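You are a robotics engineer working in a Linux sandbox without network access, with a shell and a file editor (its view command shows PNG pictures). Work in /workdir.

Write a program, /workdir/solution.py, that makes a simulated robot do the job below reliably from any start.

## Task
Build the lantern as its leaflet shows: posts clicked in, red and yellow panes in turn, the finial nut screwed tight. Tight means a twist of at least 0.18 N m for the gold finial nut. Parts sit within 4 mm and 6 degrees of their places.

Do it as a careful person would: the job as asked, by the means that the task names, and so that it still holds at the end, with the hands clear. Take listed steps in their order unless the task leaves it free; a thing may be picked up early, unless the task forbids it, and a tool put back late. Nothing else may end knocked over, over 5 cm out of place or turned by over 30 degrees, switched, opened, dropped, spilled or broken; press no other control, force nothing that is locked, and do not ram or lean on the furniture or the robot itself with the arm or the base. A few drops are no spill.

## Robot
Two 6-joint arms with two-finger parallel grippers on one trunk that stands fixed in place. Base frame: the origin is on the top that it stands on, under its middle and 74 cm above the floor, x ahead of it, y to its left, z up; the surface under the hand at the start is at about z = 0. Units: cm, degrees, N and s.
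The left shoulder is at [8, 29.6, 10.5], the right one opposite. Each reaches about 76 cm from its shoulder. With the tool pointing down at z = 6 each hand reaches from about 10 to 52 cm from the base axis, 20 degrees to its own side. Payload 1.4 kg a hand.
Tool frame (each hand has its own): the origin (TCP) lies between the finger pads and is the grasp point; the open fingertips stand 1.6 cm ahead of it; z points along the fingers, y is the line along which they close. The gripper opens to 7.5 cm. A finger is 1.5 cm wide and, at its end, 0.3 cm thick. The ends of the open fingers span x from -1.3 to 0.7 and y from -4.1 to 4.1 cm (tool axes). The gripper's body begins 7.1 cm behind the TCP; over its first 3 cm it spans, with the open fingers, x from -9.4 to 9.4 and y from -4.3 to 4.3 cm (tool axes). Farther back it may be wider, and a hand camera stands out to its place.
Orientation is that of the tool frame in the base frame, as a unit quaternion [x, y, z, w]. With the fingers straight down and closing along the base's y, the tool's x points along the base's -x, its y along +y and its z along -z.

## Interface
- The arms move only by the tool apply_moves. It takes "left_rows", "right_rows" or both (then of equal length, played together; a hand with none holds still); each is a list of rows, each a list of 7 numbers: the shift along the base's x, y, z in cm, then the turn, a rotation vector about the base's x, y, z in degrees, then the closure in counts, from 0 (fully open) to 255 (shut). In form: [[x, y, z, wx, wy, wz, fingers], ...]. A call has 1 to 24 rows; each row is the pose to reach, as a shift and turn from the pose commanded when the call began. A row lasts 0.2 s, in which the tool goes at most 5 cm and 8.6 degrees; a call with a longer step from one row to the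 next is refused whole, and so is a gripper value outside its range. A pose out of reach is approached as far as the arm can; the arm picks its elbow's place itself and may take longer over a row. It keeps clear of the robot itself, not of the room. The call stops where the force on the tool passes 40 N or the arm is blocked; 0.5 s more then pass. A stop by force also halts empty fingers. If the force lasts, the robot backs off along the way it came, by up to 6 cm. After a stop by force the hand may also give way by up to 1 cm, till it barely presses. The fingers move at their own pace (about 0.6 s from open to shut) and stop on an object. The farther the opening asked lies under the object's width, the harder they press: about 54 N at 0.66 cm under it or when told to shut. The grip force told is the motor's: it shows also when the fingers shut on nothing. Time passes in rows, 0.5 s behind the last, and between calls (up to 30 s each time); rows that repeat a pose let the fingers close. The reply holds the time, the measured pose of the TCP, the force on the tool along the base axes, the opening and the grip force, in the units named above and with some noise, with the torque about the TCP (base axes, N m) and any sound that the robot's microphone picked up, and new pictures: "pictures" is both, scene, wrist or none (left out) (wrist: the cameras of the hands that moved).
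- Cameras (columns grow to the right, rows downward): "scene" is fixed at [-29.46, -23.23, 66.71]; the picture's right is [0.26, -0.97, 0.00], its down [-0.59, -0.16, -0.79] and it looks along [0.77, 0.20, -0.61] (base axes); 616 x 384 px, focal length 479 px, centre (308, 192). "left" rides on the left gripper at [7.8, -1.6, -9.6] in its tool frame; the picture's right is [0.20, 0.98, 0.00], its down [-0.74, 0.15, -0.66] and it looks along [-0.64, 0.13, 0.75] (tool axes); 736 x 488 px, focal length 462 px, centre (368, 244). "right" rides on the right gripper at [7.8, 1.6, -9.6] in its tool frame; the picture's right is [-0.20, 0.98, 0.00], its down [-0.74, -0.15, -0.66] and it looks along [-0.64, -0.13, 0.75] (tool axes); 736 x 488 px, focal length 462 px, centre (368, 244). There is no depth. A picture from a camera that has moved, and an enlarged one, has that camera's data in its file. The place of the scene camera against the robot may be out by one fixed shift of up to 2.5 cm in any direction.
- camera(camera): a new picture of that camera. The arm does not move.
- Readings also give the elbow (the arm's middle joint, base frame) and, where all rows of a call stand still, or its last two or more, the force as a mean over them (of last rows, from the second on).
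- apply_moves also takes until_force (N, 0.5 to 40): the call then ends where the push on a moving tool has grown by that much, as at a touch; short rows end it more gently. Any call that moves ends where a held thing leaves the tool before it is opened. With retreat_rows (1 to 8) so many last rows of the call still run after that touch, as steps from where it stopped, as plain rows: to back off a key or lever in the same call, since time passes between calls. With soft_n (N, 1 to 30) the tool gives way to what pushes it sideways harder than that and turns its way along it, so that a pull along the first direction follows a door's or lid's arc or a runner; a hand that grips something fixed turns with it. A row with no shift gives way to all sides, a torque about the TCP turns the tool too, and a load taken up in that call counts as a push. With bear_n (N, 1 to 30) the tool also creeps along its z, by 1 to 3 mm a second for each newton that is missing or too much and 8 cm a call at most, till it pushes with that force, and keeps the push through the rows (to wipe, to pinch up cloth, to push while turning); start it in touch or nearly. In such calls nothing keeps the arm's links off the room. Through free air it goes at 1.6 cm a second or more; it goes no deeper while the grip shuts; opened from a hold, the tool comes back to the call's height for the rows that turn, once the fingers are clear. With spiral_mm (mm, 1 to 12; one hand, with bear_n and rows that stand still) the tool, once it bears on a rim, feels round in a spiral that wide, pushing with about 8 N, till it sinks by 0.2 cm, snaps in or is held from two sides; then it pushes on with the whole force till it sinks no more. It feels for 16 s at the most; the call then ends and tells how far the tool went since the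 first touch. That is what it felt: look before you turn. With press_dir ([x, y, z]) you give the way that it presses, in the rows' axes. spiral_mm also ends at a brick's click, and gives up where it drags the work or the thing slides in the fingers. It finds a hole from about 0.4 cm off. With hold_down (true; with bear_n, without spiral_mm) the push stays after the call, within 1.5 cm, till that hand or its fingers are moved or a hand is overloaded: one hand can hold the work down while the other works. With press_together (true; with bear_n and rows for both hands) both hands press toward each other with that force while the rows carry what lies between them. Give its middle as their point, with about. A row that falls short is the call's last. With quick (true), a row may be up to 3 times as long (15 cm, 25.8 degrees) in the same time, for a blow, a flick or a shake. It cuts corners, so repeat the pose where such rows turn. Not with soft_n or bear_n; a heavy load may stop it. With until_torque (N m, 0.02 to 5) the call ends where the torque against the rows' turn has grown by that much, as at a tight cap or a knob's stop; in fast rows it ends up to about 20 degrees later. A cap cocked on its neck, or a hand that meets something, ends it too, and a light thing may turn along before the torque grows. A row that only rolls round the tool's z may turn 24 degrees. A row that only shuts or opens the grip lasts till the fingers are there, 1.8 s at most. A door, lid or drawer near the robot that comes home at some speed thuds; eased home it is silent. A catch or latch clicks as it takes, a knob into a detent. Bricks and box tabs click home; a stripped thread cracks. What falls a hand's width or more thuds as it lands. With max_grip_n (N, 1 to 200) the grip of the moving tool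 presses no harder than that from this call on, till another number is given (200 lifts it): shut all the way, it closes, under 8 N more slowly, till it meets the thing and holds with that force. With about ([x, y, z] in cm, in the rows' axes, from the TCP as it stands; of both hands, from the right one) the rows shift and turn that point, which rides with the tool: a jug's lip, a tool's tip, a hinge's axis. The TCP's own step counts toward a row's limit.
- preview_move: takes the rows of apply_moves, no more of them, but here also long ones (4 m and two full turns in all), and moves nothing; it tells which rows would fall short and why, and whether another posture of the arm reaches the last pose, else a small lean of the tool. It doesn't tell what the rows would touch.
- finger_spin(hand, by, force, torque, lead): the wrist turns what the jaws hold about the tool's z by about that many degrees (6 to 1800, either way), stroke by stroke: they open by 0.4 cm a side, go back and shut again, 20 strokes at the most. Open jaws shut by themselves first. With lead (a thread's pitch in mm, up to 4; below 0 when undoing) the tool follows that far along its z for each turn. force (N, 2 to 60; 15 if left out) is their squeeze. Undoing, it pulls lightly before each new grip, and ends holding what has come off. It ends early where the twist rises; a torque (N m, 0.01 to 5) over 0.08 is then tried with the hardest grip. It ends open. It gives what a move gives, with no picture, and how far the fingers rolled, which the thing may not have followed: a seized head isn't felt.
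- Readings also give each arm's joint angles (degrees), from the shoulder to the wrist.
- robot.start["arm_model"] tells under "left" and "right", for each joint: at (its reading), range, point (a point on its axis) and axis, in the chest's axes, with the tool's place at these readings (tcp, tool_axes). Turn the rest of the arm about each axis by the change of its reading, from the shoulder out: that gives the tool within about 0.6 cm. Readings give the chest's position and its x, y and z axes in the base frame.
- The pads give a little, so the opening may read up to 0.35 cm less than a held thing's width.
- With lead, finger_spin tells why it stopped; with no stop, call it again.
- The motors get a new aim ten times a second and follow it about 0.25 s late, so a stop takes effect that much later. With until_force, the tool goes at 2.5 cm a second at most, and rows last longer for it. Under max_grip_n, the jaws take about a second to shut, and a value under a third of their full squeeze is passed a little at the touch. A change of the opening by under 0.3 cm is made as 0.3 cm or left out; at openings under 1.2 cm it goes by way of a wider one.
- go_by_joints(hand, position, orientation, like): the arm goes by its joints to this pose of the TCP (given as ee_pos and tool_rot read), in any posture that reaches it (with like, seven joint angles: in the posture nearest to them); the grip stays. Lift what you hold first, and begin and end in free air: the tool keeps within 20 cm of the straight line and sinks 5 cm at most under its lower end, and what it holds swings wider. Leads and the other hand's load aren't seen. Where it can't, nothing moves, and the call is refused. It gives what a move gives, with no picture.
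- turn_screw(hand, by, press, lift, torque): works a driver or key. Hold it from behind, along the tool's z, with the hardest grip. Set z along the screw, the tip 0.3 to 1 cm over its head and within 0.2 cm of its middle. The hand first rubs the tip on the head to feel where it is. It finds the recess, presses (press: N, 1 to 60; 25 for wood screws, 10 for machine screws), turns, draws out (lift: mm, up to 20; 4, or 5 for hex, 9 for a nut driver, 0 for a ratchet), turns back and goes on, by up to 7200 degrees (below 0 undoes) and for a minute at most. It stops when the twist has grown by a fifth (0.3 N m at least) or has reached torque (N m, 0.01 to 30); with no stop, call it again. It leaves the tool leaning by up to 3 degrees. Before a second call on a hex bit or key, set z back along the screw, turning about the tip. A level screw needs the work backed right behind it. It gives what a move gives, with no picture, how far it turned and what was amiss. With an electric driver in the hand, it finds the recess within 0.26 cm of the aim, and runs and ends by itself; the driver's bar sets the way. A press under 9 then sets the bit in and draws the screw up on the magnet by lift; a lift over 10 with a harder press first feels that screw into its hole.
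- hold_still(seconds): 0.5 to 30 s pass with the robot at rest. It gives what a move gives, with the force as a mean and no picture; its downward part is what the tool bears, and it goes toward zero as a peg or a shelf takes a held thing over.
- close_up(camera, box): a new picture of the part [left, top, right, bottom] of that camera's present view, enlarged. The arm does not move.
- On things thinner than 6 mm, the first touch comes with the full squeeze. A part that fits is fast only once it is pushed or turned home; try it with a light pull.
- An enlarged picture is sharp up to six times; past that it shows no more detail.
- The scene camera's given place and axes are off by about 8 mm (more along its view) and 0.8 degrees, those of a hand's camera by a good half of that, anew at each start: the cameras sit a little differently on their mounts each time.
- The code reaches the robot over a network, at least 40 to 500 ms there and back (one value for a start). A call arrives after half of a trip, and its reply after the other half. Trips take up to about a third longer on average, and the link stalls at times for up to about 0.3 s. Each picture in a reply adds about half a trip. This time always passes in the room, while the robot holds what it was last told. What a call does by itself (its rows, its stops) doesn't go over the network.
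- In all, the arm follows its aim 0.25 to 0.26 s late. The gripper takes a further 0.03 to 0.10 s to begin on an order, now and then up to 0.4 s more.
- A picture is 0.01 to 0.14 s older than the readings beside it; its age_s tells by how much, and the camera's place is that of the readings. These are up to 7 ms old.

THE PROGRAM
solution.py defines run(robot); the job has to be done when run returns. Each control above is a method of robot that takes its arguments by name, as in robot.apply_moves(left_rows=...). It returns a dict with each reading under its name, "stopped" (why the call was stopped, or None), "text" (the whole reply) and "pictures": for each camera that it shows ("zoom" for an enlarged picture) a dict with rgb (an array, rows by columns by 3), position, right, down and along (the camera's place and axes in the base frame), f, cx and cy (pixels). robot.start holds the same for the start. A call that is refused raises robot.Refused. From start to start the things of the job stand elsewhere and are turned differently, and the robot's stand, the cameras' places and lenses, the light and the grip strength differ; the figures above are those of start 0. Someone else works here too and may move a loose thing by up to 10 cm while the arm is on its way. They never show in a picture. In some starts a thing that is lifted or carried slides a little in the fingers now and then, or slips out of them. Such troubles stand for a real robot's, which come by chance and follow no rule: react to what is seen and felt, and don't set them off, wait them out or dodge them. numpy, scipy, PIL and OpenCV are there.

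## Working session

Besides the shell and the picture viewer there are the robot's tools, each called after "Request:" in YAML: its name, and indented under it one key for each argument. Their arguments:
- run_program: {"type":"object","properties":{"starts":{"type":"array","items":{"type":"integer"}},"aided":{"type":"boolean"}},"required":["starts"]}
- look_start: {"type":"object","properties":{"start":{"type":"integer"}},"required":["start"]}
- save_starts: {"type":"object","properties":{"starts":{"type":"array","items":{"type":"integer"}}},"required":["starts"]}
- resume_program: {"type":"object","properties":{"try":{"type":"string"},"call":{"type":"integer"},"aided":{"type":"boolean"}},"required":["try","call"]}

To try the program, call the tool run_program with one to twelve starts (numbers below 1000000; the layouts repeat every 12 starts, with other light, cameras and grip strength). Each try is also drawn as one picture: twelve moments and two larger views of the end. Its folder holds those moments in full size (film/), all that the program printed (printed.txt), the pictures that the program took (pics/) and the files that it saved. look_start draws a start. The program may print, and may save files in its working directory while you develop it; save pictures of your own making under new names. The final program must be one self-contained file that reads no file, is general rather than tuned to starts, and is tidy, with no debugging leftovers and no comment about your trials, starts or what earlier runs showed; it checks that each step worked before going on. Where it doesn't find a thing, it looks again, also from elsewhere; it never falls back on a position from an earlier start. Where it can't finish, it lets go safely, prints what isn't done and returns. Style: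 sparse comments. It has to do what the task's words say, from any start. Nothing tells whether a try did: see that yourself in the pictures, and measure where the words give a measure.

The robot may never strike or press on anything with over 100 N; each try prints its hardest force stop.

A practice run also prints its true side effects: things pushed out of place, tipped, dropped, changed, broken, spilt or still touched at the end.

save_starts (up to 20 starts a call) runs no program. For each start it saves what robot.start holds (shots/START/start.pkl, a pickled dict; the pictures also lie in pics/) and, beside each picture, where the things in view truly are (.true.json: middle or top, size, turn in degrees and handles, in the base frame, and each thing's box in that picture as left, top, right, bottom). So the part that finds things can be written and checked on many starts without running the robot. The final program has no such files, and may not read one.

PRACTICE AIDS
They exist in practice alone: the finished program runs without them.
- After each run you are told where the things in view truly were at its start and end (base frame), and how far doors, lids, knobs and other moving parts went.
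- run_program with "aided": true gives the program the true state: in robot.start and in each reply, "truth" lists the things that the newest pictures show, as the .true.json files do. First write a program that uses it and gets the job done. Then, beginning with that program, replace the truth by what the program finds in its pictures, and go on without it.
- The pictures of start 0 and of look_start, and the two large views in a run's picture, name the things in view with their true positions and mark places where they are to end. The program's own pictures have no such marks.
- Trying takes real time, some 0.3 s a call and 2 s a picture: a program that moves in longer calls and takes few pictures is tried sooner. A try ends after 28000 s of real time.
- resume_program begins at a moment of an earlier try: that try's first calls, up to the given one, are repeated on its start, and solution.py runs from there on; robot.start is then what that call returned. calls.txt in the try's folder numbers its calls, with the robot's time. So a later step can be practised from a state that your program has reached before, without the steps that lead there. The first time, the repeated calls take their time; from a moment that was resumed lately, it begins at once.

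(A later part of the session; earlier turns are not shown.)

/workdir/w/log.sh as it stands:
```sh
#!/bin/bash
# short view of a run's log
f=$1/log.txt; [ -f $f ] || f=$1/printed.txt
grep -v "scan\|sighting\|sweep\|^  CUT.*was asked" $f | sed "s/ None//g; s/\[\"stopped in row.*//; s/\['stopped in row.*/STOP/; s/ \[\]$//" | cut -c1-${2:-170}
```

View /workdir/runs/035_start206/film.png

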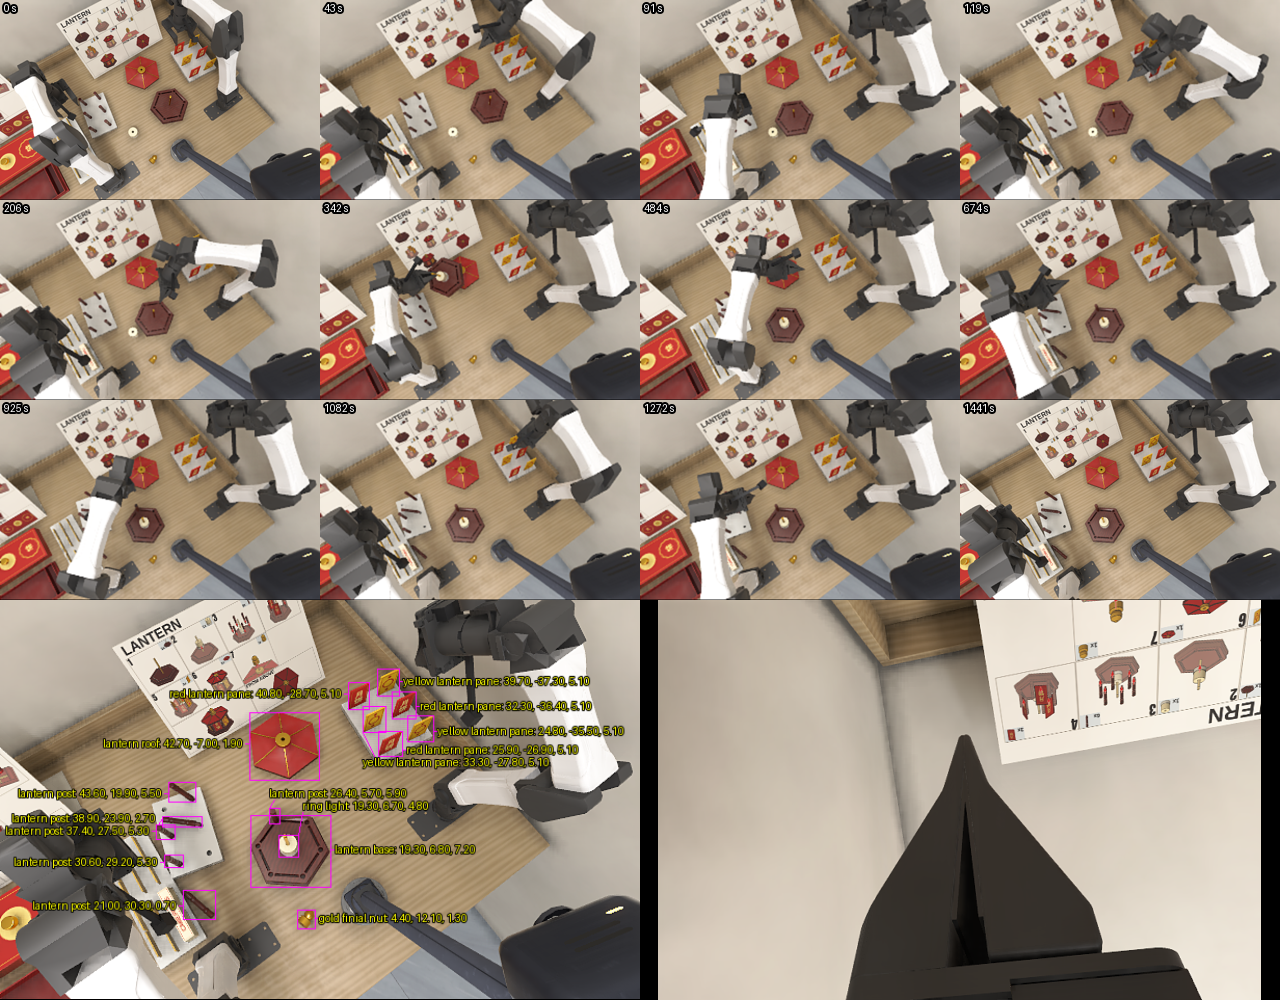

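```bash
cd /workdir; cat /sys/fs/cgroup/memory.events /sys/fs/cgroup/memory.peak /sys/fs/cgroup/memory.max 2>/dev/null; dmesg 2>/dev/null | tail -5; free -m; df -h /workdir /tmp | cat; du -sh runs; ps aux --sort=-rss | head -6 | cut -c1-160; for s in 204 205 206 207 208 209 210 211 212 213 214 215; do d=runs/035_start$s; [ -d $d ] && echo $s $(stat -c '%y' $d/calls.txt | cut -c12-19) $(ls $d | grep -v "^k0\|^s0" | tr '\n' ' '); done
```

```text
               total        used        free      shared  buff/cache   available
Mem:            3987         389        3642          13         158        3597
Swap:              0           0           0
Filesystem      Size  Used Avail Use% Mounted on
/dev/vda        252G  6.0G   76G   8% /
/dev/vda        252G  6.0G   76G   8% /
4.4G	runs
USER       PID %CPU %MEM    VSZ   RSS TTY      STAT START   TIME COMMAND
root         1  0.4  0.3  68084 15308 ?        S<Ll 04:17   3:09 /process_api --firecracker-init --addr 0.0.0.0:2024 --max-ws-buffer-size 32768 --block-local-co
agent    14812  0.0  0.1   7112  4228 ?        R    16:09   0:00 ps aux --sort=-rss
agent      444  0.0  0.0   5960  3420 ?        Ss   04:17   0:00 bash /dev/fd/3
agent    14814  0.0  0.0   7696  3400 ?        S    16:09   0:00 cut -c1-160
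204 00:00:00 calls.txt f0052_0_glance_ring.jpg f0054_0_fix_ring.jpg f0057_0_fix_ring.jpg f0067_0_fix_base.jpg f0067_1_fix_base.jpg f0072_0_fix_base.jpg f0072_1_fix_base.jpg f0081_0_fix_base.jpg f0081_1_fix_base.jpg f0085_0_fix_base.jpg f0085_1_fix_base.jpg f0092_0_fix_base.jpg f0092_1_fix_base.jpg f0096_0_fix_base.jpg f0096_1_fix_base.jpg f0104_0_fix_base.jpg f0104_1_fix_base.jpg f0108_0_fix_post_rack.jpg f0111_0_fix_post_rack.jpg f0120_0_fix_base.jpg f0120_1_fix_base.jpg f0125_0_fix_base.jpg f0125_1_fix_base.jpg f0140_0_fix_base.jpg f0140_1_fix_base.jpg f0144_0_fix_post_rack.jpg f0147_0_fix_post_rack.jpg f0157_0_fix_base.jpg f0157_1_fix_base.jpg f0162_0_fix_base.jpg f0162_1_fix_base.jpg f0177_0_fix_base.jpg f0177_1_fix_base.jpg f0181_0_fix_post_rack.jpg f0184_0_fix_post_rack.jpg f0192_0_fix_base.jpg f0192_1_fix_base.jpg f0196_0_fix_base.jpg f0196_1_fix_base.jpg f0211_0_fix_base.jpg f0211_1_fix_base.jpg f0215_0_fix_post_rack.jpg f0218_0_fix_post_rack.jpg f0225_0_fix_base.jpg f0225_1_fix_base.jpg f0230_0_fix_base.jpg f0230_1_fix_base.jpg f0241_0_fix_base.jpg f0241_1_fix_base.jpg f0245_0_fix_post_rack.jpg f0248_0_fix_post_rack.jpg f0253_0_glance_base.jpg f0257_0_fix_base.jpg f0257_1_fix_base.jpg f0262_0_fix_base.jpg f0262_1_fix_base.jpg f0271_0_fix_base.jpg f0271_1_fix_base.jpg f0275_0_fix_post_rack.jpg f0278_0_fix_post_rack.jpg f0284_0_glance_base.jpg f0288_0_fix_base.jpg f0288_1_fix_base.jpg f0293_0_fix_base.jpg f0293_1_fix_base.jpg f0303_0_fix_base.jpg f0303_1_fix_base.jpg f0308_0_glance_pane_rack.jpg f0310_0_fix_pane_rack.jpg f0312_0_fix_pane_rack.jpg f0320_0_fix_base.jpg f0320_1_fix_base.jpg f0325_0_fix_base.jpg f0325_1_fix_base.jpg f0338_0_fix_base.jpg f0338_1_fix_base.jpg f0343_0_glance_pane_rack.jpg f0345_0_fix_pane_rack.jpg f0348_0_fix_pane_rack.jpg f0357_0_fix_base.jpg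 f0357_1_fix_base.jpg f0363_0_fix_base.jpg f0363_1_fix_base.jpg f0371_0_fix_base.jpg f0371_1_fix_base.jpg f0378_0_fix_pane_rack.jpg f0380_0_fix_pane_rack.jpg f0390_0_fix_pane_rack.jpg f0390_1_fix_pane_rack.jpg f0394_0_fix_pane_rack.jpg f0394_1_fix_pane_rack.jpg f0402_0_fix_pane_rack.jpg f0402_1_fix_pane_rack.jpg f0406_0_glance_pane_rack.jpg f0408_0_fix_pane_rack.jpg f0411_0_fix_pane_rack.jpg f0422_0_fix_base.jpg f0422_1_fix_base.jpg f0430_0_fix_base.jpg f0430_1_fix_base.jpg f0443_0_fix_base.jpg f0443_1_fix_base.jpg f0448_0_glance_pane_rack.jpg f0450_0_fix_pane_rack.jpg f0453_0_fix_pane_rack.jpg f0463_0_fix_base.jpg f0463_1_fix_base.jpg f0469_0_fix_base.jpg f0469_1_fix_base.jpg f0481_0_fix_base.jpg f0481_1_fix_base.jpg f0486_0_fix_pane_rack.jpg f0489_0_fix_pane_rack.jpg f0499_0_fix_base.jpg f0499_1_fix_base.jpg f0506_0_fix_base.jpg f0506_1_fix_base.jpg f0513_0_fix_base.jpg f0513_1_fix_base.jpg f0519_0_fix_pane_rack.jpg f0522_0_fix_pane_rack.jpg f0531_0_fix_base.jpg f0531_1_fix_base.jpg f0538_0_fix_base.jpg f0538_1_fix_base.jpg f0550_0_fix_base.jpg f0550_1_fix_base.jpg f0555_0_fix_roof.jpg f0558_0_fix_roof.jpg f0565_0_fix_base.jpg f0565_1_fix_base.jpg f0568_0_fix_base.jpg f0568_1_fix_base.jpg f0578_0_fix_base.jpg f0578_1_fix_base.jpg f0626_0_fix_base.jpg f0629_0_fix_base.jpg f0639_0_fix_base.jpg f0639_1_fix_base.jpg f0644_0_fix_base.jpg f0644_1_fix_base.jpg f0653_0_fix_base.jpg f0653_1_fix_base.jpg f0659_0_fix_nut.jpg f0662_0_fix_nut.jpg f0676_0_glance_nut.jpg f0678_0_fix_nut.jpg f0681_0_fix_nut.jpg f0697_0_fix_nut.jpg f0700_0_fix_nut.jpg f0715_0_fix_base.jpg f0715_1_fix_base.jpg f0720_0_fix_base.jpg f0720_1_fix_base.jpg f0824_0_fix_base.jpg f0824_1_fix_base.jpg film film.png log.txt pics printed.txt solution.py v0049.pkl
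205 00:00:00 calls.txt f0048_0_glance_ring.jpg f0050_0_fix_ring.jpg f0052_0_fix_ring.jpg film film.png log.txt pics printed.txt solution.py v0045.pkl
206 00:00:00 calls.txt f0080_0_glance_ring.jpg f0082_0_fix_ring.jpg f0085_0_fix_ring.jpg f0094_0_fix_base.jpg f0094_1_fix_base.jpg f0099_0_fix_base.jpg f0099_1_fix_base.jpg f0177_0_fix_post_rack.jpg f0201_0_fix_post_rack.jpg f0204_0_fix_post_rack.jpg f0214_0_fix_base.jpg f0214_1_fix_base.jpg f0219_0_fix_base.jpg f0219_1_fix_base.jpg f0228_0_fix_base.jpg f0228_1_fix_base.jpg f0232_0_fix_post_rack.jpg f0235_0_fix_post_rack.jpg f0285_0_fix_post_rack.jpg f0310_0_fix_post_rack.jpg f0358_0_fix_post_rack.jpg f0382_0_fix_post_rack.jpg f0430_0_fix_post_rack.jpg f0454_0_fix_post_rack.jpg film film.png log.txt pics printed.txt solution.py v0077.pkl
207 f0053_0_glance_ring.jpg f0055_0_fix_ring.jpg f0058_0_fix_ring.jpg f0065_0_fix_base.jpg f0065_1_fix_base.jpg f0070_0_fix_base.jpg f0070_1_fix_base.jpg f0077_0_fix_base.jpg f0077_1_fix_base.jpg log.txt pics printed.txt solution.py v0050.pkl
208 00:00:00 calls.txt f0051_0_fix_ring.jpg f0054_0_fix_ring.jpg f0063_0_fix_base.jpg f0063_1_fix_base.jpg f0068_0_fix_base.jpg f0068_1_fix_base.jpg f0078_0_fix_base.jpg f0078_1_fix_base.jpg f0082_0_fix_post_rack.jpg f0085_0_fix_post_rack.jpg f0090_0_glance_base.jpg f0094_0_fix_base.jpg f0094_1_fix_base.jpg f0098_0_fix_base.jpg f0098_1_fix_base.jpg f0113_0_fix_base.jpg f0113_1_fix_base.jpg f0117_0_fix_post_rack.jpg f0120_0_fix_post_rack.jpg f0125_0_glance_base.jpg f0129_0_fix_base.jpg f0129_1_fix_base.jpg f0134_0_fix_base.jpg f0134_1_fix_base.jpg f0146_0_fix_base.jpg f0146_1_fix_base.jpg f0150_0_fix_post_rack.jpg f0153_0_fix_post_rack.jpg f0159_0_glance_base.jpg f0165_0_fix_base.jpg f0165_1_fix_base.jpg f0171_0_fix_base.jpg f0171_1_fix_base.jpg f0183_0_fix_base.jpg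 f0183_1_fix_base.jpg f0189_0_fix_post_rack.jpg f0191_0_fix_post_rack.jpg f0201_0_fix_base.jpg f0201_1_fix_base.jpg f0205_0_fix_base.jpg f0205_1_fix_base.jpg f0216_0_fix_base.jpg f0216_1_fix_base.jpg f0222_0_glance_post_rack.jpg f0224_0_fix_post_rack.jpg f0227_0_fix_post_rack.jpg f0233_0_glance_base.jpg f0238_0_fix_base.jpg f0238_1_fix_base.jpg f0243_0_fix_base.jpg f0243_1_fix_base.jpg f0256_0_fix_base.jpg f0256_1_fix_base.jpg f0261_0_fix_post_rack.jpg f0264_0_fix_post_rack.jpg f0271_0_glance_base.jpg f0274_0_fix_base.jpg f0274_1_fix_base.jpg f0279_0_fix_base.jpg f0279_1_fix_base.jpg f0298_0_fix_base.jpg f0298_1_fix_base.jpg f0303_0_fix_pane_rack.jpg f0306_0_fix_pane_rack.jpg f0315_0_fix_base.jpg f0315_1_fix_base.jpg f0320_0_fix_base.jpg f0320_1_fix_base.jpg f0329_0_fix_base.jpg f0329_1_fix_base.jpg f0334_0_fix_pane_rack.jpg f0337_0_fix_pane_rack.jpg f0346_0_fix_base.jpg f0346_1_fix_base.jpg f0351_0_fix_base.jpg f0351_1_fix_base.jpg f0361_0_fix_base.jpg f0361_1_fix_base.jpg f0365_0_fix_pane_rack.jpg f0367_0_fix_pane_rack.jpg f0374_0_glance_base.jpg f0378_0_fix_base.jpg f0378_1_fix_base.jpg f0384_0_fix_base.jpg f0384_1_fix_base.jpg f0391_0_fix_base.jpg f0391_1_fix_base.jpg f0400_0_fix_base.jpg f0400_1_fix_base.jpg f0410_0_fix_base.jpg f0410_1_fix_base.jpg f0414_0_fix_pane_rack.jpg f0417_0_fix_pane_rack.jpg f0425_0_fix_base.jpg f0425_1_fix_base.jpg f0431_0_fix_base.jpg f0431_1_fix_base.jpg f0438_0_fix_base.jpg f0438_1_fix_base.jpg f0442_0_fix_pane_rack.jpg f0445_0_fix_pane_rack.jpg f0455_0_fix_base.jpg f0455_1_fix_base.jpg f0460_0_fix_base.jpg f0460_1_fix_base.jpg f0469_0_fix_base.jpg f0469_1_fix_base.jpg f0474_0_fix_pane_rack.jpg f0476_0_fix_pane_rack.jpg f0486_0_fix_base.jpg f0486_1_fix_base.jpg f0491_0_fix_base.jpg f0491_1_fix_base.jpg f0499_0_fix_base.jpg f0499_1_fix_base.jpg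 f0504_0_fix_roof.jpg f0507_0_fix_roof.jpg f0516_0_fix_base.jpg f0516_1_fix_base.jpg f0520_0_fix_base.jpg f0520_1_fix_base.jpg f0524_0_fix_base.jpg f0524_1_fix_base.jpg f0532_0_fix_base.jpg f0532_1_fix_base.jpg f0537_0_glance_nut.jpg f0539_0_fix_nut.jpg f0542_0_fix_nut.jpg f0555_0_glance_nut.jpg f0557_0_fix_nut.jpg f0560_0_fix_nut.jpg f0573_0_fix_base.jpg f0573_1_fix_base.jpg f0578_0_fix_base.jpg f0578_1_fix_base.jpg f0684_0_fix_base.jpg f0684_1_fix_base.jpg film film.png log.txt pics printed.txt solution.py v0047.pkl
209 00:00:00 calls.txt f0052_0_glance_ring.jpg f0054_0_fix_ring.jpg f0057_0_fix_ring.jpg f0066_0_fix_base.jpg f0066_1_fix_base.jpg f0071_0_fix_base.jpg f0071_1_fix_base.jpg f0078_0_fix_base.jpg f0078_1_fix_base.jpg f0083_0_fix_post_rack.jpg f0085_0_fix_post_rack.jpg f0094_0_fix_base.jpg f0094_1_fix_base.jpg f0099_0_fix_base.jpg f0099_1_fix_base.jpg f0113_0_fix_base.jpg f0113_1_fix_base.jpg f0117_0_fix_post_rack.jpg f0120_0_fix_post_rack.jpg f0125_0_glance_base.jpg f0129_0_fix_base.jpg f0129_1_fix_base.jpg f0135_0_fix_base.jpg f0135_1_fix_base.jpg f0146_0_fix_base.jpg f0146_1_fix_base.jpg f0150_0_fix_post_rack.jpg f0153_0_fix_post_rack.jpg f0163_0_fix_base.jpg f0163_1_fix_base.jpg f0169_0_fix_base.jpg f0169_1_fix_base.jpg f0180_0_fix_base.jpg f0180_1_fix_base.jpg f0186_0_glance_post_rack.jpg f0188_0_fix_post_rack.jpg f0190_0_fix_post_rack.jpg f0197_0_glance_base.jpg f0201_0_fix_base.jpg f0201_1_fix_base.jpg f0206_0_fix_base.jpg f0206_1_fix_base.jpg f0221_0_fix_base.jpg f0221_1_fix_base.jpg f0226_0_fix_post_rack.jpg f0229_0_fix_post_rack.jpg f0239_0_fix_base.jpg f0239_1_fix_base.jpg f0244_0_fix_base.jpg f0244_1_fix_base.jpg f0255_0_fix_base.jpg f0255_1_fix_base.jpg f0261_0_fix_post_rack.jpg f0264_0_fix_post_rack.jpg f0274_0_fix_base.jpg f0274_1_fix_base.jpg f0280_0_fix_base.jpg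 f0280_1_fix_base.jpg f0292_0_fix_base.jpg f0292_1_fix_base.jpg f0297_0_fix_pane_rack.jpg f0300_0_fix_pane_rack.jpg f0307_0_glance_base.jpg f0311_0_fix_base.jpg f0311_1_fix_base.jpg f0317_0_fix_base.jpg f0317_1_fix_base.jpg f0326_0_fix_base.jpg f0326_1_fix_base.jpg f0331_0_fix_pane_rack.jpg f0334_0_fix_pane_rack.jpg f0344_0_fix_base.jpg f0344_1_fix_base.jpg f0351_0_fix_base.jpg f0351_1_fix_base.jpg f0359_0_fix_base.jpg f0359_1_fix_base.jpg f0364_0_fix_pane_rack.jpg f0367_0_fix_pane_rack.jpg f0373_0_glance_base.jpg f0377_0_fix_base.jpg f0377_1_fix_base.jpg f0383_0_fix_base.jpg f0383_1_fix_base.jpg f0393_0_fix_base.jpg f0393_1_fix_base.jpg f0397_0_fix_pane_rack.jpg f0399_0_fix_pane_rack.jpg f0408_0_fix_base.jpg f0408_1_fix_base.jpg f0413_0_fix_base.jpg f0413_1_fix_base.jpg f0423_0_fix_base.jpg f0423_1_fix_base.jpg f0427_0_fix_pane_rack.jpg f0429_0_fix_pane_rack.jpg f0439_0_fix_base.jpg f0439_1_fix_base.jpg f0446_0_fix_base.jpg f0446_1_fix_base.jpg f0459_0_fix_base.jpg f0459_1_fix_base.jpg f0463_0_fix_pane_rack.jpg f0466_0_fix_pane_rack.jpg f0476_0_fix_pane_rack.jpg f0476_1_fix_pane_rack.jpg f0480_0_fix_pane_rack.jpg f0480_1_fix_pane_rack.jpg f0489_0_fix_pane_rack.jpg f0489_1_fix_pane_rack.jpg f0498_0_fix_pane_rack.jpg f0498_1_fix_pane_rack.jpg f0502_0_fix_pane_rack.jpg f0502_1_fix_pane_rack.jpg f0506_0_fix_pane_rack.jpg f0506_1_fix_pane_rack.jpg f0514_0_fix_pane_rack.jpg f0514_1_fix_pane_rack.jpg f0520_0_fix_pane_rack.jpg f0523_0_fix_pane_rack.jpg f0531_0_glance_base.jpg f0535_0_fix_base.jpg f0535_1_fix_base.jpg f0542_0_fix_base.jpg f0542_1_fix_base.jpg f0552_0_fix_base.jpg f0552_1_fix_base.jpg f0556_0_glance_roof.jpg f0558_0_fix_roof.jpg f0561_0_fix_roof.jpg f0570_0_fix_base.jpg f0570_1_fix_base.jpg f0575_0_fix_base.jpg f0575_1_fix_base.jpg f0584_0_fix_base.jpg f0584_1_fix_base.jpg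 f0590_0_fix_nut.jpg f0593_0_fix_nut.jpg f0606_0_fix_nut.jpg f0609_0_fix_nut.jpg f0624_0_fix_nut.jpg f0627_0_fix_nut.jpg f0641_0_fix_base.jpg f0641_1_fix_base.jpg f0646_0_fix_base.jpg f0646_1_fix_base.jpg f0755_0_fix_base.jpg f0755_1_fix_base.jpg film film.png log.txt pics printed.txt solution.py v0049.pkl
210 00:00:00 calls.txt f0068_0_glance_ring.jpg f0070_0_fix_ring.jpg f0073_0_fix_ring.jpg f0083_0_fix_base.jpg f0083_1_fix_base.jpg f0088_0_fix_base.jpg f0088_1_fix_base.jpg f0100_0_fix_base.jpg f0100_1_fix_base.jpg f0105_0_fix_post_rack.jpg f0108_0_fix_post_rack.jpg f0117_0_fix_base.jpg f0117_1_fix_base.jpg f0122_0_fix_base.jpg f0122_1_fix_base.jpg f0134_0_fix_base.jpg f0134_1_fix_base.jpg f0139_0_fix_post_rack.jpg f0142_0_fix_post_rack.jpg f0147_0_glance_base.jpg f0151_0_fix_base.jpg f0151_1_fix_base.jpg f0156_0_fix_base.jpg f0156_1_fix_base.jpg f0168_0_fix_base.jpg f0168_1_fix_base.jpg f0172_0_fix_post_rack.jpg f0175_0_fix_post_rack.jpg f0182_0_glance_base.jpg f0186_0_fix_base.jpg f0186_1_fix_base.jpg f0191_0_fix_base.jpg f0191_1_fix_base.jpg f0204_0_fix_base.jpg f0204_1_fix_base.jpg f0209_0_fix_post_rack.jpg f0212_0_fix_post_rack.jpg f0218_0_glance_base.jpg f0222_0_fix_base.jpg f0222_1_fix_base.jpg f0227_0_fix_base.jpg f0227_1_fix_base.jpg f0236_0_fix_base.jpg f0236_1_fix_base.jpg f0240_0_fix_base.jpg f0240_1_fix_base.jpg f0249_0_fix_base.jpg f0249_1_fix_base.jpg f0254_0_fix_post_rack.jpg f0257_0_fix_post_rack.jpg f0267_0_fix_base.jpg f0267_1_fix_base.jpg f0271_0_fix_base.jpg f0271_1_fix_base.jpg f0287_0_fix_base.jpg f0287_1_fix_base.jpg f0292_0_fix_post_rack.jpg f0295_0_fix_post_rack.jpg f0305_0_fix_base.jpg f0305_1_fix_base.jpg f0311_0_fix_base.jpg f0311_1_fix_base.jpg f0322_0_fix_base.jpg f0322_1_fix_base.jpg f0326_0_fix_base.jpg f0326_1_fix_base.jpg f0336_0_fix_base.jpg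 f0336_1_fix_base.jpg f0340_0_fix_base.jpg f0340_1_fix_base.jpg f0350_0_fix_base.jpg f0350_1_fix_base.jpg f0355_0_fix_pane_rack.jpg f0358_0_fix_pane_rack.jpg f0369_0_fix_base.jpg f0369_1_fix_base.jpg f0376_0_fix_base.jpg f0376_1_fix_base.jpg f0384_0_fix_base.jpg f0384_1_fix_base.jpg f0389_0_fix_pane_rack.jpg f0392_0_fix_pane_rack.jpg f0401_0_fix_base.jpg f0401_1_fix_base.jpg f0406_0_fix_base.jpg f0406_1_fix_base.jpg f0413_0_fix_base.jpg f0413_1_fix_base.jpg f0418_0_fix_pane_rack.jpg f0421_0_fix_pane_rack.jpg f0428_0_glance_base.jpg f0432_0_fix_base.jpg f0432_1_fix_base.jpg f0438_0_fix_base.jpg f0438_1_fix_base.jpg f0444_0_fix_base.jpg f0444_1_fix_base.jpg f0448_0_fix_pane_rack.jpg f0450_0_fix_pane_rack.jpg f0457_0_fix_base.jpg f0457_1_fix_base.jpg f0464_0_before_slid.jpg f0464_0_fix_base.jpg f0464_1_before_slid.jpg f0464_1_fix_base.jpg f0468_0_before_slid.jpg f0468_0_fix_base.jpg f0468_1_before_slid.jpg f0468_1_fix_base.jpg f0498_0_glance_base.jpg f0502_0_fix_base.jpg f0502_1_fix_base.jpg f0509_0_fix_base.jpg f0509_1_fix_base.jpg f0518_0_fix_base.jpg f0518_1_fix_base.jpg f0530_0_fix_base.jpg f0530_1_fix_base.jpg f0543_0_fix_base.jpg f0543_1_fix_base.jpg f0547_0_fix_pane_rack.jpg f0550_0_fix_pane_rack.jpg f0560_0_fix_base.jpg f0560_1_fix_base.jpg f0566_0_fix_base.jpg f0566_1_fix_base.jpg f0574_0_fix_base.jpg f0574_1_fix_base.jpg f0579_0_fix_pane_rack.jpg f0581_0_fix_pane_rack.jpg f0591_0_fix_base.jpg f0591_1_fix_base.jpg f0598_0_fix_base.jpg f0598_1_fix_base.jpg f0605_0_fix_base.jpg f0605_1_fix_base.jpg f0609_0_glance_roof.jpg f0611_0_fix_roof.jpg f0614_0_fix_roof.jpg f0623_0_fix_base.jpg f0623_1_fix_base.jpg f0627_0_fix_base.jpg f0627_1_fix_base.jpg f0635_0_fix_base.jpg f0635_1_fix_base.jpg f0641_0_glance_nut.jpg f0643_0_fix_nut.jpg f0645_0_fix_nut.jpg f0659_0_fix_nut.jpg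 f0662_0_fix_nut.jpg f0677_0_fix_base.jpg f0677_1_fix_base.jpg f0682_0_fix_base.jpg f0682_1_fix_base.jpg f0686_0_fix_base.jpg f0686_1_fix_base.jpg f0812_0_fix_base.jpg f0812_1_fix_base.jpg film film.png log.txt pics printed.txt solution.py v0046.pkl
211 00:00:00 calls.txt f0051_0_glance_ring.jpg f0053_0_fix_ring.jpg f0056_0_fix_ring.jpg f0065_0_fix_base.jpg f0065_1_fix_base.jpg f0070_0_fix_base.jpg f0070_1_fix_base.jpg f0083_0_fix_base.jpg f0083_1_fix_base.jpg f0088_0_fix_post_rack.jpg f0091_0_fix_post_rack.jpg f0099_0_fix_base.jpg f0099_1_fix_base.jpg f0105_0_fix_base.jpg f0105_1_fix_base.jpg f0117_0_fix_base.jpg f0117_1_fix_base.jpg f0122_0_fix_post_rack.jpg f0125_0_fix_post_rack.jpg f0130_0_glance_base.jpg f0134_0_fix_base.jpg f0134_1_fix_base.jpg f0138_0_fix_base.jpg f0138_1_fix_base.jpg f0149_0_fix_base.jpg f0149_1_fix_base.jpg f0153_0_fix_post_rack.jpg f0156_0_fix_post_rack.jpg f0162_0_glance_base.jpg f0165_0_glance_base.jpg f0168_0_fix_base.jpg f0168_1_fix_base.jpg f0172_0_fix_base.jpg f0172_1_fix_base.jpg f0183_0_fix_base.jpg f0183_1_fix_base.jpg f0187_0_fix_post_rack.jpg f0190_0_fix_post_rack.jpg f0197_0_glance_base.jpg f0201_0_fix_base.jpg f0201_1_fix_base.jpg f0207_0_fix_base.jpg f0207_1_fix_base.jpg f0222_0_fix_base.jpg f0222_1_fix_base.jpg f0228_0_fix_post_rack.jpg f0231_0_fix_post_rack.jpg f0241_0_fix_base.jpg f0241_1_fix_base.jpg f0247_0_fix_base.jpg f0247_1_fix_base.jpg f0255_0_fix_base.jpg f0255_1_fix_base.jpg f0260_0_fix_post_rack.jpg f0263_0_fix_post_rack.jpg f0273_0_fix_base.jpg f0273_1_fix_base.jpg f0278_0_fix_base.jpg f0278_1_fix_base.jpg f0297_0_fix_base.jpg f0297_1_fix_base.jpg f0301_0_fix_pane_rack.jpg f0304_0_fix_pane_rack.jpg f0312_0_fix_base.jpg f0312_1_fix_base.jpg f0318_0_fix_base.jpg f0318_1_fix_base.jpg f0325_0_fix_base.jpg f0325_1_fix_base.jpg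 f0330_0_fix_pane_rack.jpg f0332_0_fix_pane_rack.jpg f0341_0_fix_base.jpg f0341_1_fix_base.jpg f0348_0_fix_base.jpg f0348_1_fix_base.jpg f0357_0_fix_base.jpg f0357_1_fix_base.jpg f0361_0_glance_pane_rack.jpg f0363_0_fix_pane_rack.jpg f0366_0_fix_pane_rack.jpg f0374_0_fix_pane_rack.jpg f0374_1_fix_pane_rack.jpg f0379_0_fix_pane_rack.jpg f0379_1_fix_pane_rack.jpg f0386_0_fix_pane_rack.jpg f0386_1_fix_pane_rack.jpg f0390_0_fix_pane_rack.jpg f0393_0_fix_pane_rack.jpg f0399_0_glance_base.jpg f0403_0_fix_base.jpg f0403_1_fix_base.jpg f0410_0_fix_base.jpg f0410_1_fix_base.jpg f0420_0_fix_base.jpg f0420_1_fix_base.jpg f0432_0_fix_base.jpg f0432_1_fix_base.jpg f0440_0_fix_base.jpg f0440_1_fix_base.jpg f0444_0_fix_pane_rack.jpg f0447_0_fix_pane_rack.jpg f0455_0_fix_base.jpg f0455_1_fix_base.jpg f0460_0_fix_base.jpg f0460_1_fix_base.jpg f0469_0_fix_base.jpg f0469_1_fix_base.jpg f0473_0_fix_pane_rack.jpg f0475_0_fix_pane_rack.jpg f0483_0_fix_base.jpg f0483_1_fix_base.jpg f0489_0_fix_base.jpg f0489_1_fix_base.jpg f0498_0_fix_base.jpg f0498_1_fix_base.jpg f0503_0_fix_pane_rack.jpg f0506_0_fix_pane_rack.jpg f0515_0_fix_pane_rack.jpg f0515_1_fix_pane_rack.jpg f0520_0_fix_pane_rack.jpg f0520_1_fix_pane_rack.jpg f0523_0_fix_pane_rack.jpg f0523_1_fix_pane_rack.jpg f0533_0_fix_pane_rack.jpg f0533_1_fix_pane_rack.jpg f0537_0_fix_pane_rack.jpg f0537_1_fix_pane_rack.jpg f0545_0_fix_pane_rack.jpg f0545_1_fix_pane_rack.jpg f0549_0_fix_pane_rack.jpg f0551_0_fix_pane_rack.jpg f0558_0_fix_base.jpg f0558_1_fix_base.jpg f0565_0_fix_base.jpg f0565_1_fix_base.jpg f0577_0_fix_base.jpg f0577_1_fix_base.jpg f0581_0_glance_roof.jpg f0583_0_fix_roof.jpg f0586_0_fix_roof.jpg f0593_0_fix_base.jpg f0593_1_fix_base.jpg f0599_0_fix_base.jpg f0599_1_fix_base.jpg f0606_0_fix_base.jpg f0606_1_fix_base.jpg f0611_0_glance_nut.jpg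 f0613_0_fix_nut.jpg f0616_0_fix_nut.jpg f0633_0_fix_nut.jpg f0636_0_fix_nut.jpg f0649_0_fix_base.jpg f0649_1_fix_base.jpg f0654_0_fix_base.jpg f0654_1_fix_base.jpg f0758_0_fix_base.jpg f0758_1_fix_base.jpg film film.png log.txt pics printed.txt solution.py v0048.pkl
212 00:00:00 calls.txt f0049_0_glance_ring.jpg f0051_0_fix_ring.jpg f0054_0_fix_ring.jpg f0062_0_fix_base.jpg f0062_1_fix_base.jpg f0068_0_fix_base.jpg f0068_1_fix_base.jpg f0075_0_fix_base.jpg f0075_1_fix_base.jpg f0079_0_fix_post_rack.jpg f0081_0_fix_post_rack.jpg f0091_0_fix_base.jpg f0091_1_fix_base.jpg f0096_0_fix_base.jpg f0096_1_fix_base.jpg f0111_0_fix_base.jpg f0111_1_fix_base.jpg f0115_0_fix_post_rack.jpg f0117_0_fix_post_rack.jpg f0124_0_fix_base.jpg f0124_1_fix_base.jpg f0128_0_fix_base.jpg f0128_1_fix_base.jpg f0140_0_fix_base.jpg f0140_1_fix_base.jpg f0144_0_fix_post_rack.jpg f0147_0_fix_post_rack.jpg f0153_0_glance_base.jpg f0157_0_fix_base.jpg f0157_1_fix_base.jpg f0161_0_fix_base.jpg f0161_1_fix_base.jpg f0176_0_fix_base.jpg f0176_1_fix_base.jpg f0180_0_fix_post_rack.jpg f0183_0_fix_post_rack.jpg f0193_0_fix_base.jpg f0193_1_fix_base.jpg f0198_0_fix_base.jpg f0198_1_fix_base.jpg f0210_0_fix_base.jpg f0210_1_fix_base.jpg f0216_0_fix_post_rack.jpg f0219_0_fix_post_rack.jpg f0231_0_fix_base.jpg f0231_1_fix_base.jpg f0236_0_fix_base.jpg f0236_1_fix_base.jpg f0252_0_fix_base.jpg f0252_1_fix_base.jpg f0258_0_fix_post_rack.jpg f0261_0_fix_post_rack.jpg f0272_0_fix_base.jpg f0272_1_fix_base.jpg f0277_0_fix_base.jpg f0277_1_fix_base.jpg f0295_0_fix_base.jpg f0295_1_fix_base.jpg f0300_0_fix_pane_rack.jpg f0303_0_fix_pane_rack.jpg f0312_0_fix_base.jpg f0312_1_fix_base.jpg f0318_0_fix_base.jpg f0318_1_fix_base.jpg f0324_0_fix_base.jpg f0324_1_fix_base.jpg f0328_0_fix_pane_rack.jpg f0331_0_fix_pane_rack.jpg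 f0338_0_glance_base.jpg f0342_0_fix_base.jpg f0342_1_fix_base.jpg f0348_0_fix_base.jpg f0348_1_fix_base.jpg f0356_0_fix_base.jpg f0356_1_fix_base.jpg f0361_0_fix_pane_rack.jpg f0363_0_fix_pane_rack.jpg f0372_0_fix_base.jpg f0372_1_fix_base.jpg f0379_0_fix_base.jpg f0379_1_fix_base.jpg f0386_0_fix_base.jpg f0386_1_fix_base.jpg f0391_0_fix_pane_rack.jpg f0393_0_fix_pane_rack.jpg f0402_0_fix_base.jpg f0402_1_fix_base.jpg f0408_0_fix_base.jpg f0408_1_fix_base.jpg f0416_0_fix_base.jpg f0416_1_fix_base.jpg f0421_0_fix_base.jpg f0424_0_fix_base.jpg f0430_0_glance_base.jpg f0434_0_fix_base.jpg f0434_1_fix_base.jpg f0440_0_fix_base.jpg f0440_1_fix_base.jpg f0449_0_fix_base.jpg f0449_1_fix_base.jpg f0455_0_fix_pane_rack.jpg f0458_0_fix_pane_rack.jpg f0467_0_fix_base.jpg f0467_1_fix_base.jpg f0472_0_fix_base.jpg f0472_1_fix_base.jpg f0481_0_fix_base.jpg f0481_1_fix_base.jpg f0486_0_fix_pane_rack.jpg f0489_0_fix_pane_rack.jpg f0499_0_fix_base.jpg f0499_1_fix_base.jpg f0504_0_fix_base.jpg f0504_1_fix_base.jpg f0517_0_fix_base.jpg f0517_1_fix_base.jpg f0521_0_glance_roof.jpg f0523_0_fix_roof.jpg f0526_0_fix_roof.jpg f0534_0_fix_base.jpg f0534_1_fix_base.jpg f0539_0_fix_base.jpg f0539_1_fix_base.jpg f0545_0_fix_base.jpg f0545_1_fix_base.jpg f0551_0_fix_nut.jpg f0554_0_fix_nut.jpg f0570_0_fix_nut.jpg f0572_0_fix_nut.jpg f0587_0_fix_nut.jpg f0590_0_fix_nut.jpg f0603_0_fix_base.jpg f0603_1_fix_base.jpg f0609_0_fix_base.jpg f0609_1_fix_base.jpg f0728_0_fix_base.jpg f0728_1_fix_base.jpg film film.png log.txt pics printed.txt solution.py v0046.pkl
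213 f0050_0_glance_ring.jpg f0052_0_fix_ring.jpg f0055_0_fix_ring.jpg f0062_0_fix_base.jpg f0062_1_fix_base.jpg f0066_0_fix_base.jpg f0066_1_fix_base.jpg f0074_0_fix_base.jpg f0074_1_fix_base.jpg log.txt pics printed.txt solution.py v0047.pkl
214 00:00:00 calls.txt f0051_0_glance_ring.jpg f0053_0_fix_ring.jpg f0056_0_fix_ring.jpg f0066_0_fix_base.jpg f0066_1_fix_base.jpg f0071_0_fix_base.jpg f0071_1_fix_base.jpg f0077_0_fix_base.jpg f0077_1_fix_base.jpg f0081_0_fix_post_rack.jpg f0084_0_fix_post_rack.jpg f0092_0_fix_base.jpg f0092_1_fix_base.jpg f0098_0_fix_base.jpg f0098_1_fix_base.jpg f0116_0_fix_base.jpg f0116_1_fix_base.jpg f0120_0_fix_post_rack.jpg f0122_0_fix_post_rack.jpg f0129_0_fix_base.jpg f0129_1_fix_base.jpg f0134_0_fix_base.jpg f0134_1_fix_base.jpg f0149_0_fix_base.jpg f0149_1_fix_base.jpg f0153_0_fix_post_rack.jpg f0156_0_fix_post_rack.jpg f0161_0_glance_base.jpg f0165_0_fix_base.jpg f0165_1_fix_base.jpg f0168_0_fix_base.jpg f0168_1_fix_base.jpg f0178_0_fix_base.jpg f0178_1_fix_base.jpg f0193_0_fix_base.jpg f0193_1_fix_base.jpg f0197_0_fix_post_rack.jpg f0200_0_fix_post_rack.jpg f0207_0_glance_base.jpg f0213_0_fix_base.jpg f0213_1_fix_base.jpg f0218_0_fix_base.jpg f0218_1_fix_base.jpg f0228_0_fix_base.jpg f0228_1_fix_base.jpg f0234_0_fix_post_rack.jpg f0237_0_fix_post_rack.jpg f0249_0_fix_base.jpg f0249_1_fix_base.jpg f0254_0_fix_base.jpg f0254_1_fix_base.jpg f0271_0_fix_base.jpg f0271_1_fix_base.jpg f0277_0_fix_post_rack.jpg f0280_0_fix_post_rack.jpg f0289_0_fix_base.jpg f0289_1_fix_base.jpg f0293_0_fix_base.jpg f0293_1_fix_base.jpg f0309_0_fix_base.jpg f0309_1_fix_base.jpg f0314_0_fix_pane_rack.jpg f0317_0_fix_pane_rack.jpg f0323_0_glance_base.jpg f0327_0_fix_base.jpg f0327_1_fix_base.jpg f0332_0_fix_base.jpg f0332_1_fix_base.jpg f0342_0_fix_base.jpg f0342_1_fix_base.jpg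 f0346_0_glance_pane_rack.jpg f0348_0_fix_pane_rack.jpg f0351_0_fix_pane_rack.jpg f0362_0_fix_pane_rack.jpg f0362_1_fix_pane_rack.jpg f0367_0_fix_pane_rack.jpg f0367_1_fix_pane_rack.jpg f0374_0_fix_pane_rack.jpg f0374_1_fix_pane_rack.jpg f0379_0_fix_pane_rack.jpg f0381_0_fix_pane_rack.jpg f0390_0_fix_base.jpg f0390_1_fix_base.jpg f0395_0_fix_base.jpg f0395_1_fix_base.jpg f0401_0_fix_base.jpg f0401_1_fix_base.jpg f0405_0_fix_pane_rack.jpg f0407_0_fix_pane_rack.jpg f0415_0_fix_pane_rack.jpg f0415_1_fix_pane_rack.jpg f0420_0_fix_pane_rack.jpg f0420_1_fix_pane_rack.jpg f0428_0_fix_pane_rack.jpg f0428_1_fix_pane_rack.jpg f0454_0_glance_pane_rack.jpg f0456_0_fix_pane_rack.jpg f0458_0_fix_pane_rack.jpg f0464_0_glance_base.jpg f0468_0_fix_base.jpg f0468_1_fix_base.jpg f0473_0_fix_base.jpg f0473_1_fix_base.jpg f0481_0_fix_base.jpg f0481_1_fix_base.jpg f0485_0_fix_pane_rack.jpg f0488_0_fix_pane_rack.jpg f0496_0_glance_base.jpg f0500_0_fix_base.jpg f0500_1_fix_base.jpg f0506_0_fix_base.jpg f0506_1_fix_base.jpg f0518_0_fix_base.jpg f0518_1_fix_base.jpg f0525_0_fix_base.jpg f0525_1_fix_base.jpg f0532_0_fix_base.jpg f0532_1_fix_base.jpg f0536_0_fix_pane_rack.jpg f0539_0_fix_pane_rack.jpg f0547_0_fix_pane_rack.jpg f0547_1_fix_pane_rack.jpg f0552_0_fix_pane_rack.jpg f0552_1_fix_pane_rack.jpg f0562_0_fix_pane_rack.jpg f0562_1_fix_pane_rack.jpg f0566_0_fix_pane_rack.jpg f0569_0_fix_pane_rack.jpg f0574_0_glance_base.jpg f0578_0_fix_base.jpg f0578_1_fix_base.jpg f0584_0_fix_base.jpg f0584_1_fix_base.jpg f0597_0_fix_base.jpg f0597_1_fix_base.jpg f0602_0_fix_pane_rack.jpg f0605_0_fix_pane_rack.jpg f0615_0_fix_pane_rack.jpg f0615_1_fix_pane_rack.jpg f0621_0_fix_pane_rack.jpg f0621_1_fix_pane_rack.jpg f0634_0_fix_pane_rack.jpg f0634_1_fix_pane_rack.jpg f0637_0_fix_pane_rack.jpg f0637_1_fix_pane_rack.jpg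 f0648_0_fix_pane_rack.jpg f0648_1_fix_pane_rack.jpg f0654_0_fix_pane_rack.jpg f0657_0_fix_pane_rack.jpg f0666_0_glance_base.jpg f0669_0_fix_base.jpg f0669_1_fix_base.jpg f0676_0_fix_base.jpg f0676_1_fix_base.jpg f0683_0_fix_base.jpg f0683_1_fix_base.jpg f0688_0_glance_roof.jpg f0690_0_fix_roof.jpg f0693_0_fix_roof.jpg f0702_0_fix_base.jpg f0702_1_fix_base.jpg f0707_0_fix_base.jpg f0707_1_fix_base.jpg f0717_0_fix_base.jpg f0717_1_fix_base.jpg f0721_0_glance_nut.jpg f0723_0_fix_nut.jpg f0726_0_fix_nut.jpg f0740_0_fix_nut.jpg f0743_0_fix_nut.jpg f0756_0_fix_nut.jpg f0758_0_fix_nut.jpg f0770_0_fix_base.jpg f0770_1_fix_base.jpg f0775_0_fix_base.jpg f0775_1_fix_base.jpg f0802_0_fix_base.jpg f0802_1_fix_base.jpg f0830_0_fix_base.jpg f0830_1_fix_base.jpg f0835_0_fix_base.jpg f0835_1_fix_base.jpg f0947_0_fix_base.jpg f0947_1_fix_base.jpg film film.png log.txt pics printed.txt solution.py v0048.pkl
215 00:00:00 calls.txt film film.png log.txt pics printed.txt solution.py v0047.pklstat: cannot statx 'runs/035_start207/calls.txt': No such file or directory
stat: cannot statx 'runs/035_start213/calls.txt': No such file or directory
```

```bash
cd /workdir; grep -h -A2 "held thing l" runs/0[23]*/log.txt runs/0[23]*/printed.txt 2>/dev/null | grep -E "held thing|Setback" | sed -E 's/CUT (\w+) ([0-9]+).*(stopped in row.*)/CUT \1 \2 \3/' | cut -c1-170 | head -40; echo; w/log.sh runs/035_start204 200 | awk '/^ROOF/{f=1} f' | head -60
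```

```text
  CUT left 697 stopped in row 5 (left hand): the held thing left the tool; the commanded pose is now the measured one']
Setback: the nut slipped out of the fingers
  CUT right 700 stopped in row 6 (right hand): the held thing left the tool; the commanded pose is now the measured one']
Setback: the nut slipped out of the fingers
  CUT left 659 stopped in row 4 (left hand): the held thing left the tool; the commanded pose is now the measured one']
Setback: the nut slipped out of the fingers
  CUT right 128 stopped in row 6 (right hand): the held thing left the tool; the commanded pose is now the measured one']
Setback the nut slipped out of the fingers
  CUT left 102 stopped in row 14 (left hand): the held thing left the tool; the commanded pose is now the measured one']
  [102] lower -0.1 at [ 0.   -0.17  4.62] left lag [0. 0. 0.] F [ 1.  -0.9  0.7] tq [ 0.    0.01 -0.02] w 2.22 ['stopped in row 14 (left hand): the held thing left the to
Setback: the ring slipped out of the fingers
  CUT left 150 stopped in row 7 (left hand): the held thing left the tool; the commanded pose is now the measured one']
Setback: the left arm was stopped on its way

ROOF  [ 36.7 -14.4   9.9] 11.0 right lean 35.0 35.0
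  [555] fix roof: 0.92:178 all 0.92:178 palm(5.8,0.7) roof(0.2,0.1)
  [558] fix roof: 0.84:183 all 0.84:183 palm(1.1,0.1) roof(0.6,0.1)
  [560] closed right lag [-1.8  1.8  2.9] F [-1.9 -4.4  0.9] tq [ 0.09  0.01 -0.01] w 3.58
  watch 604 12.7 [[30. 27. 41.]] [-35. -13.  72.  72.   4.  68.]
  [565] fix base: 0.00:0/0.79:164 all 0.79:164 | 0.62:129/0.83:170 all 0.82:545 palm(0.9,0.3) palm(4.8,0.8) roof(0.7,0.3) base(0.2,0.0)
  [568] fix base: 0.00:0/0.75:166 all 0.75:166 | 0.70:128/0.84:166 all 0.83:508 palm(0.7,0.1) palm(0.8,0.1) roof(0.1,0.0) base(0.4,0.0)
  miss [0.14 0.56]
  [572] lower 2.8 at [0.26 0.14 2.98] right lag [0.5 1.6 1.3] F [0.8 0.6 0.8] tq [-0.04 -0.02  0.  ] w 3.46
  [573] lower -0.1 at [0.18 0.2  0.73] right lag [2.1 3.5 9.1] F [-7.3 -2.  15.3] tq [ 0.32 -0.27  0.15] w 3.46
  [574] seek at [0.08 0.24 0.12] right lag [1.2 3.8 3.2] F [-7.7  3.4 12.3] tq [-0.59 -0.26 -0.35] w 3.46 ['the right tool went since the first touch: [-0.11, 0.1, -0.58]']
  [578] fix base: 0.00:0 all 0.84:180 | 0.74:112 all 0.86:421 palm(1.8,0.3) palm(4.3,0.4) base(0.5,0.2)
  confirm roof [  0.88 390.75] 0.42 8.5
Setback: the roof does not sit right
Setback: no clear way for the right arm
  review base 0.8 [0.2 0.3] [0.4 0.9]
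  review pane rack 0.89 [0.3 0.1]
  review post rack 0.95 [0.3 0.2]
  review nut 0.69 [0.3 2.6]
CHECKPOINT 623 t=1292
ROOF  [ 36.5 -14.4   9.9] 11.6 right lean 20.0 20.0
  [626] fix base: 0.00:0 all 0.84:185 palm(3.1,0.2) base(0.2,0.0)
  [629] fix base: 0.00:0 all 0.84:213 palm(0.3,0.0) base(0.1,0.0)
  [633] closed right lag [0.8 1.3 1.7] F [2.8 1.1 4.4] tq [-0.16 -0.04 -0.01] w 3.7
  watch 572 12.6 [[17. 10. 32.]] [-41.  -3.  85.  66. -28. -26.]
  [639] fix base: 0.00:0/0.91:218 all 0.91:218 | 0.70:98/0.94:158 all 0.87:444 palm(3.4,0.4) palm(3.4,0.5) roof(0.3,0.2) base(0.2,0.1)
  [644] fix base: 0.00:0/0.86:199 all 0.86:199 | 0.65:91/0.91:157 all 0.83:406 palm(0.1,0.2) palm(0.5,0.1) roof(0.0,0.0) base(0.3,0.1)
  miss [0.22 0.14]
  [648] lower 2.8 at [0.03 0.04 2.86] right lag [-1.2 -0.3 -1. ] F [3.5 1.9 1.4] tq [-0.05  0.02  0.  ] w 3.7
  [649] lower -0.1 at [0.02 0.03 0.09] right lag [-1.3 -0.1  0.3] F [3.7 2.6 2.8] tq [-0.14 -0.02 -0.02] w 3.7
  [653] fix base: 0.00:0 all 0.85:188 | 0.69:79 all 0.84:314 palm(1.4,0.2) palm(0.4,0.3) base(0.4,0.1)
  confirm roof [  0.87 356.8 ] 0.18 0.9
CHECKPOINT 653 t=1337
NUT DETOUR [32. 10.  0.] 5.0 right lean 26.0 24.0
  [659] fix nut: 0.86:81 all 0.86:81 palm(4.8,0.1) nut(4.0,0.3)
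  [662] fix nut: 0.80:73 all 0.80:73 palm(0.8,0.0) nut(0.7,0.5)
  [665] closed right lag [-0.6 -0.   2.3] F [1.5 2.2 1.9] tq [-0.03  0.03  0.01] w 2.66
  [669] lower -0.1 at [ 0.12  0.08 -0.03] right lag [0.  1.1 4.3] F [-3.9 -4.1  1.3] tq [-0.01 -0.02 -0.04] w 2.56
CHECKPOINT 671 t=1379
NUT DETOUR [32. 10.  0.] 7.0 left lean 34.0 39.0
  [676] glance nut: 0.88:99 all 0.88:99 palm(3.3,0.2) nut(1.7,0.8)
  [678] fix nut: 0.88:110 all 0.88:110 palm(3.4,0.9) nut(2.7,0.1)
  [681] fix nut: 0.93:113 all 0.93:113 palm(1.8,0.0) nut(0.3,0.8)
  [685] closed left lag [ 1.4 -0.5  0.9] F [-1.   1.7 -0.1] tq [ 0.01 -0.06  0.04] w 2.54
  [689] lower -0.1 at [ 0.17 -0.07 -0.23] left lag [-1.5  1.5  0.6] F [-0.7  0.4  2.5] tq [0.06 0.11 0.01] w 2.54
CHECKPOINT 691 t=1426
NUT  [ 36.6 -14.4  14. ] 9.4 right lean 20.0 20.0
  [697] fix nut: 0.98:88 all 0.98:88 palm(4.2,0.3) nut(3.6,0.8)
  [700] fix nut: 0.88:97 all 0.88:97 palm(1.1,0.1) nut(0.9,2.2)
  [704] touch [-0.07 -0.17 -0.06] right lag [-0.3 -0.9 -0.8] F [3.4 4.6 0.7] tq [-0.05  0.03 -0.01] w 4.54
  [705] touch [-0.01 -0.07 -0.08] right lag [-0.3 -1.6  0.5] F [-0.4 -0.7  1.7] tq [ 0.02 -0.02 -0.01] w 4.54
  [706] touch [-0.06 -0.04 -0.12] right lag [-0.9 -2.   1.6] F [-1.6 -2.1  3.4] tq [ 0.   -0.03 -0.02] w 4.54
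  [707] touch [-0.07 -0.05 -0.19] right lag [-1.5 -2.6  2.4] F [-1.4 -4.2  4.2] tq [ 0.   -0.03 -0.01] w 4.54
  [708] touch [-0.02 -0.08 -0.22] right lag [-1.7 -3.4  3.6] F [-3.2 -5.3  5.6] tq [ 0.02 -0.06 -0.02] w 4.54
  [709] touch [-0.08 -0.05 -0.24] right lag [-2.4 -3.9  4.9] F [-2.3 -3.8  9.1] tq [ 0.02 -0.01 -0.08] w 4.54
  [710] closed right lag [-1.5 -3.1  5. ] F [-0.3 -0.9  9.4] tq [-0.07  0.04 -0.06] w 2.54
  watch 440 12.6 [[52. 14. 23.]] [-18.  12.  89.  31. -64.  95.]
  [715] fix base: 0.00:0/0.74:51 all 0.83:218 | 1.00:0/0.79:20 all 0.55:81 palm(2.0,0.3) palm(3.4,0.2) nut(1.5,0.2) base(0.1,0.1)
  [720] fix base: 0.00:0/0.77:43 all 0.84:213 | 0.49:0/0.82:15 all 0.59:77 palm(0.3,0.1) palm(0.5,0.1) nut(0.1,0.3) base(0.2,0.0)
  miss [0.09 0.56]
```

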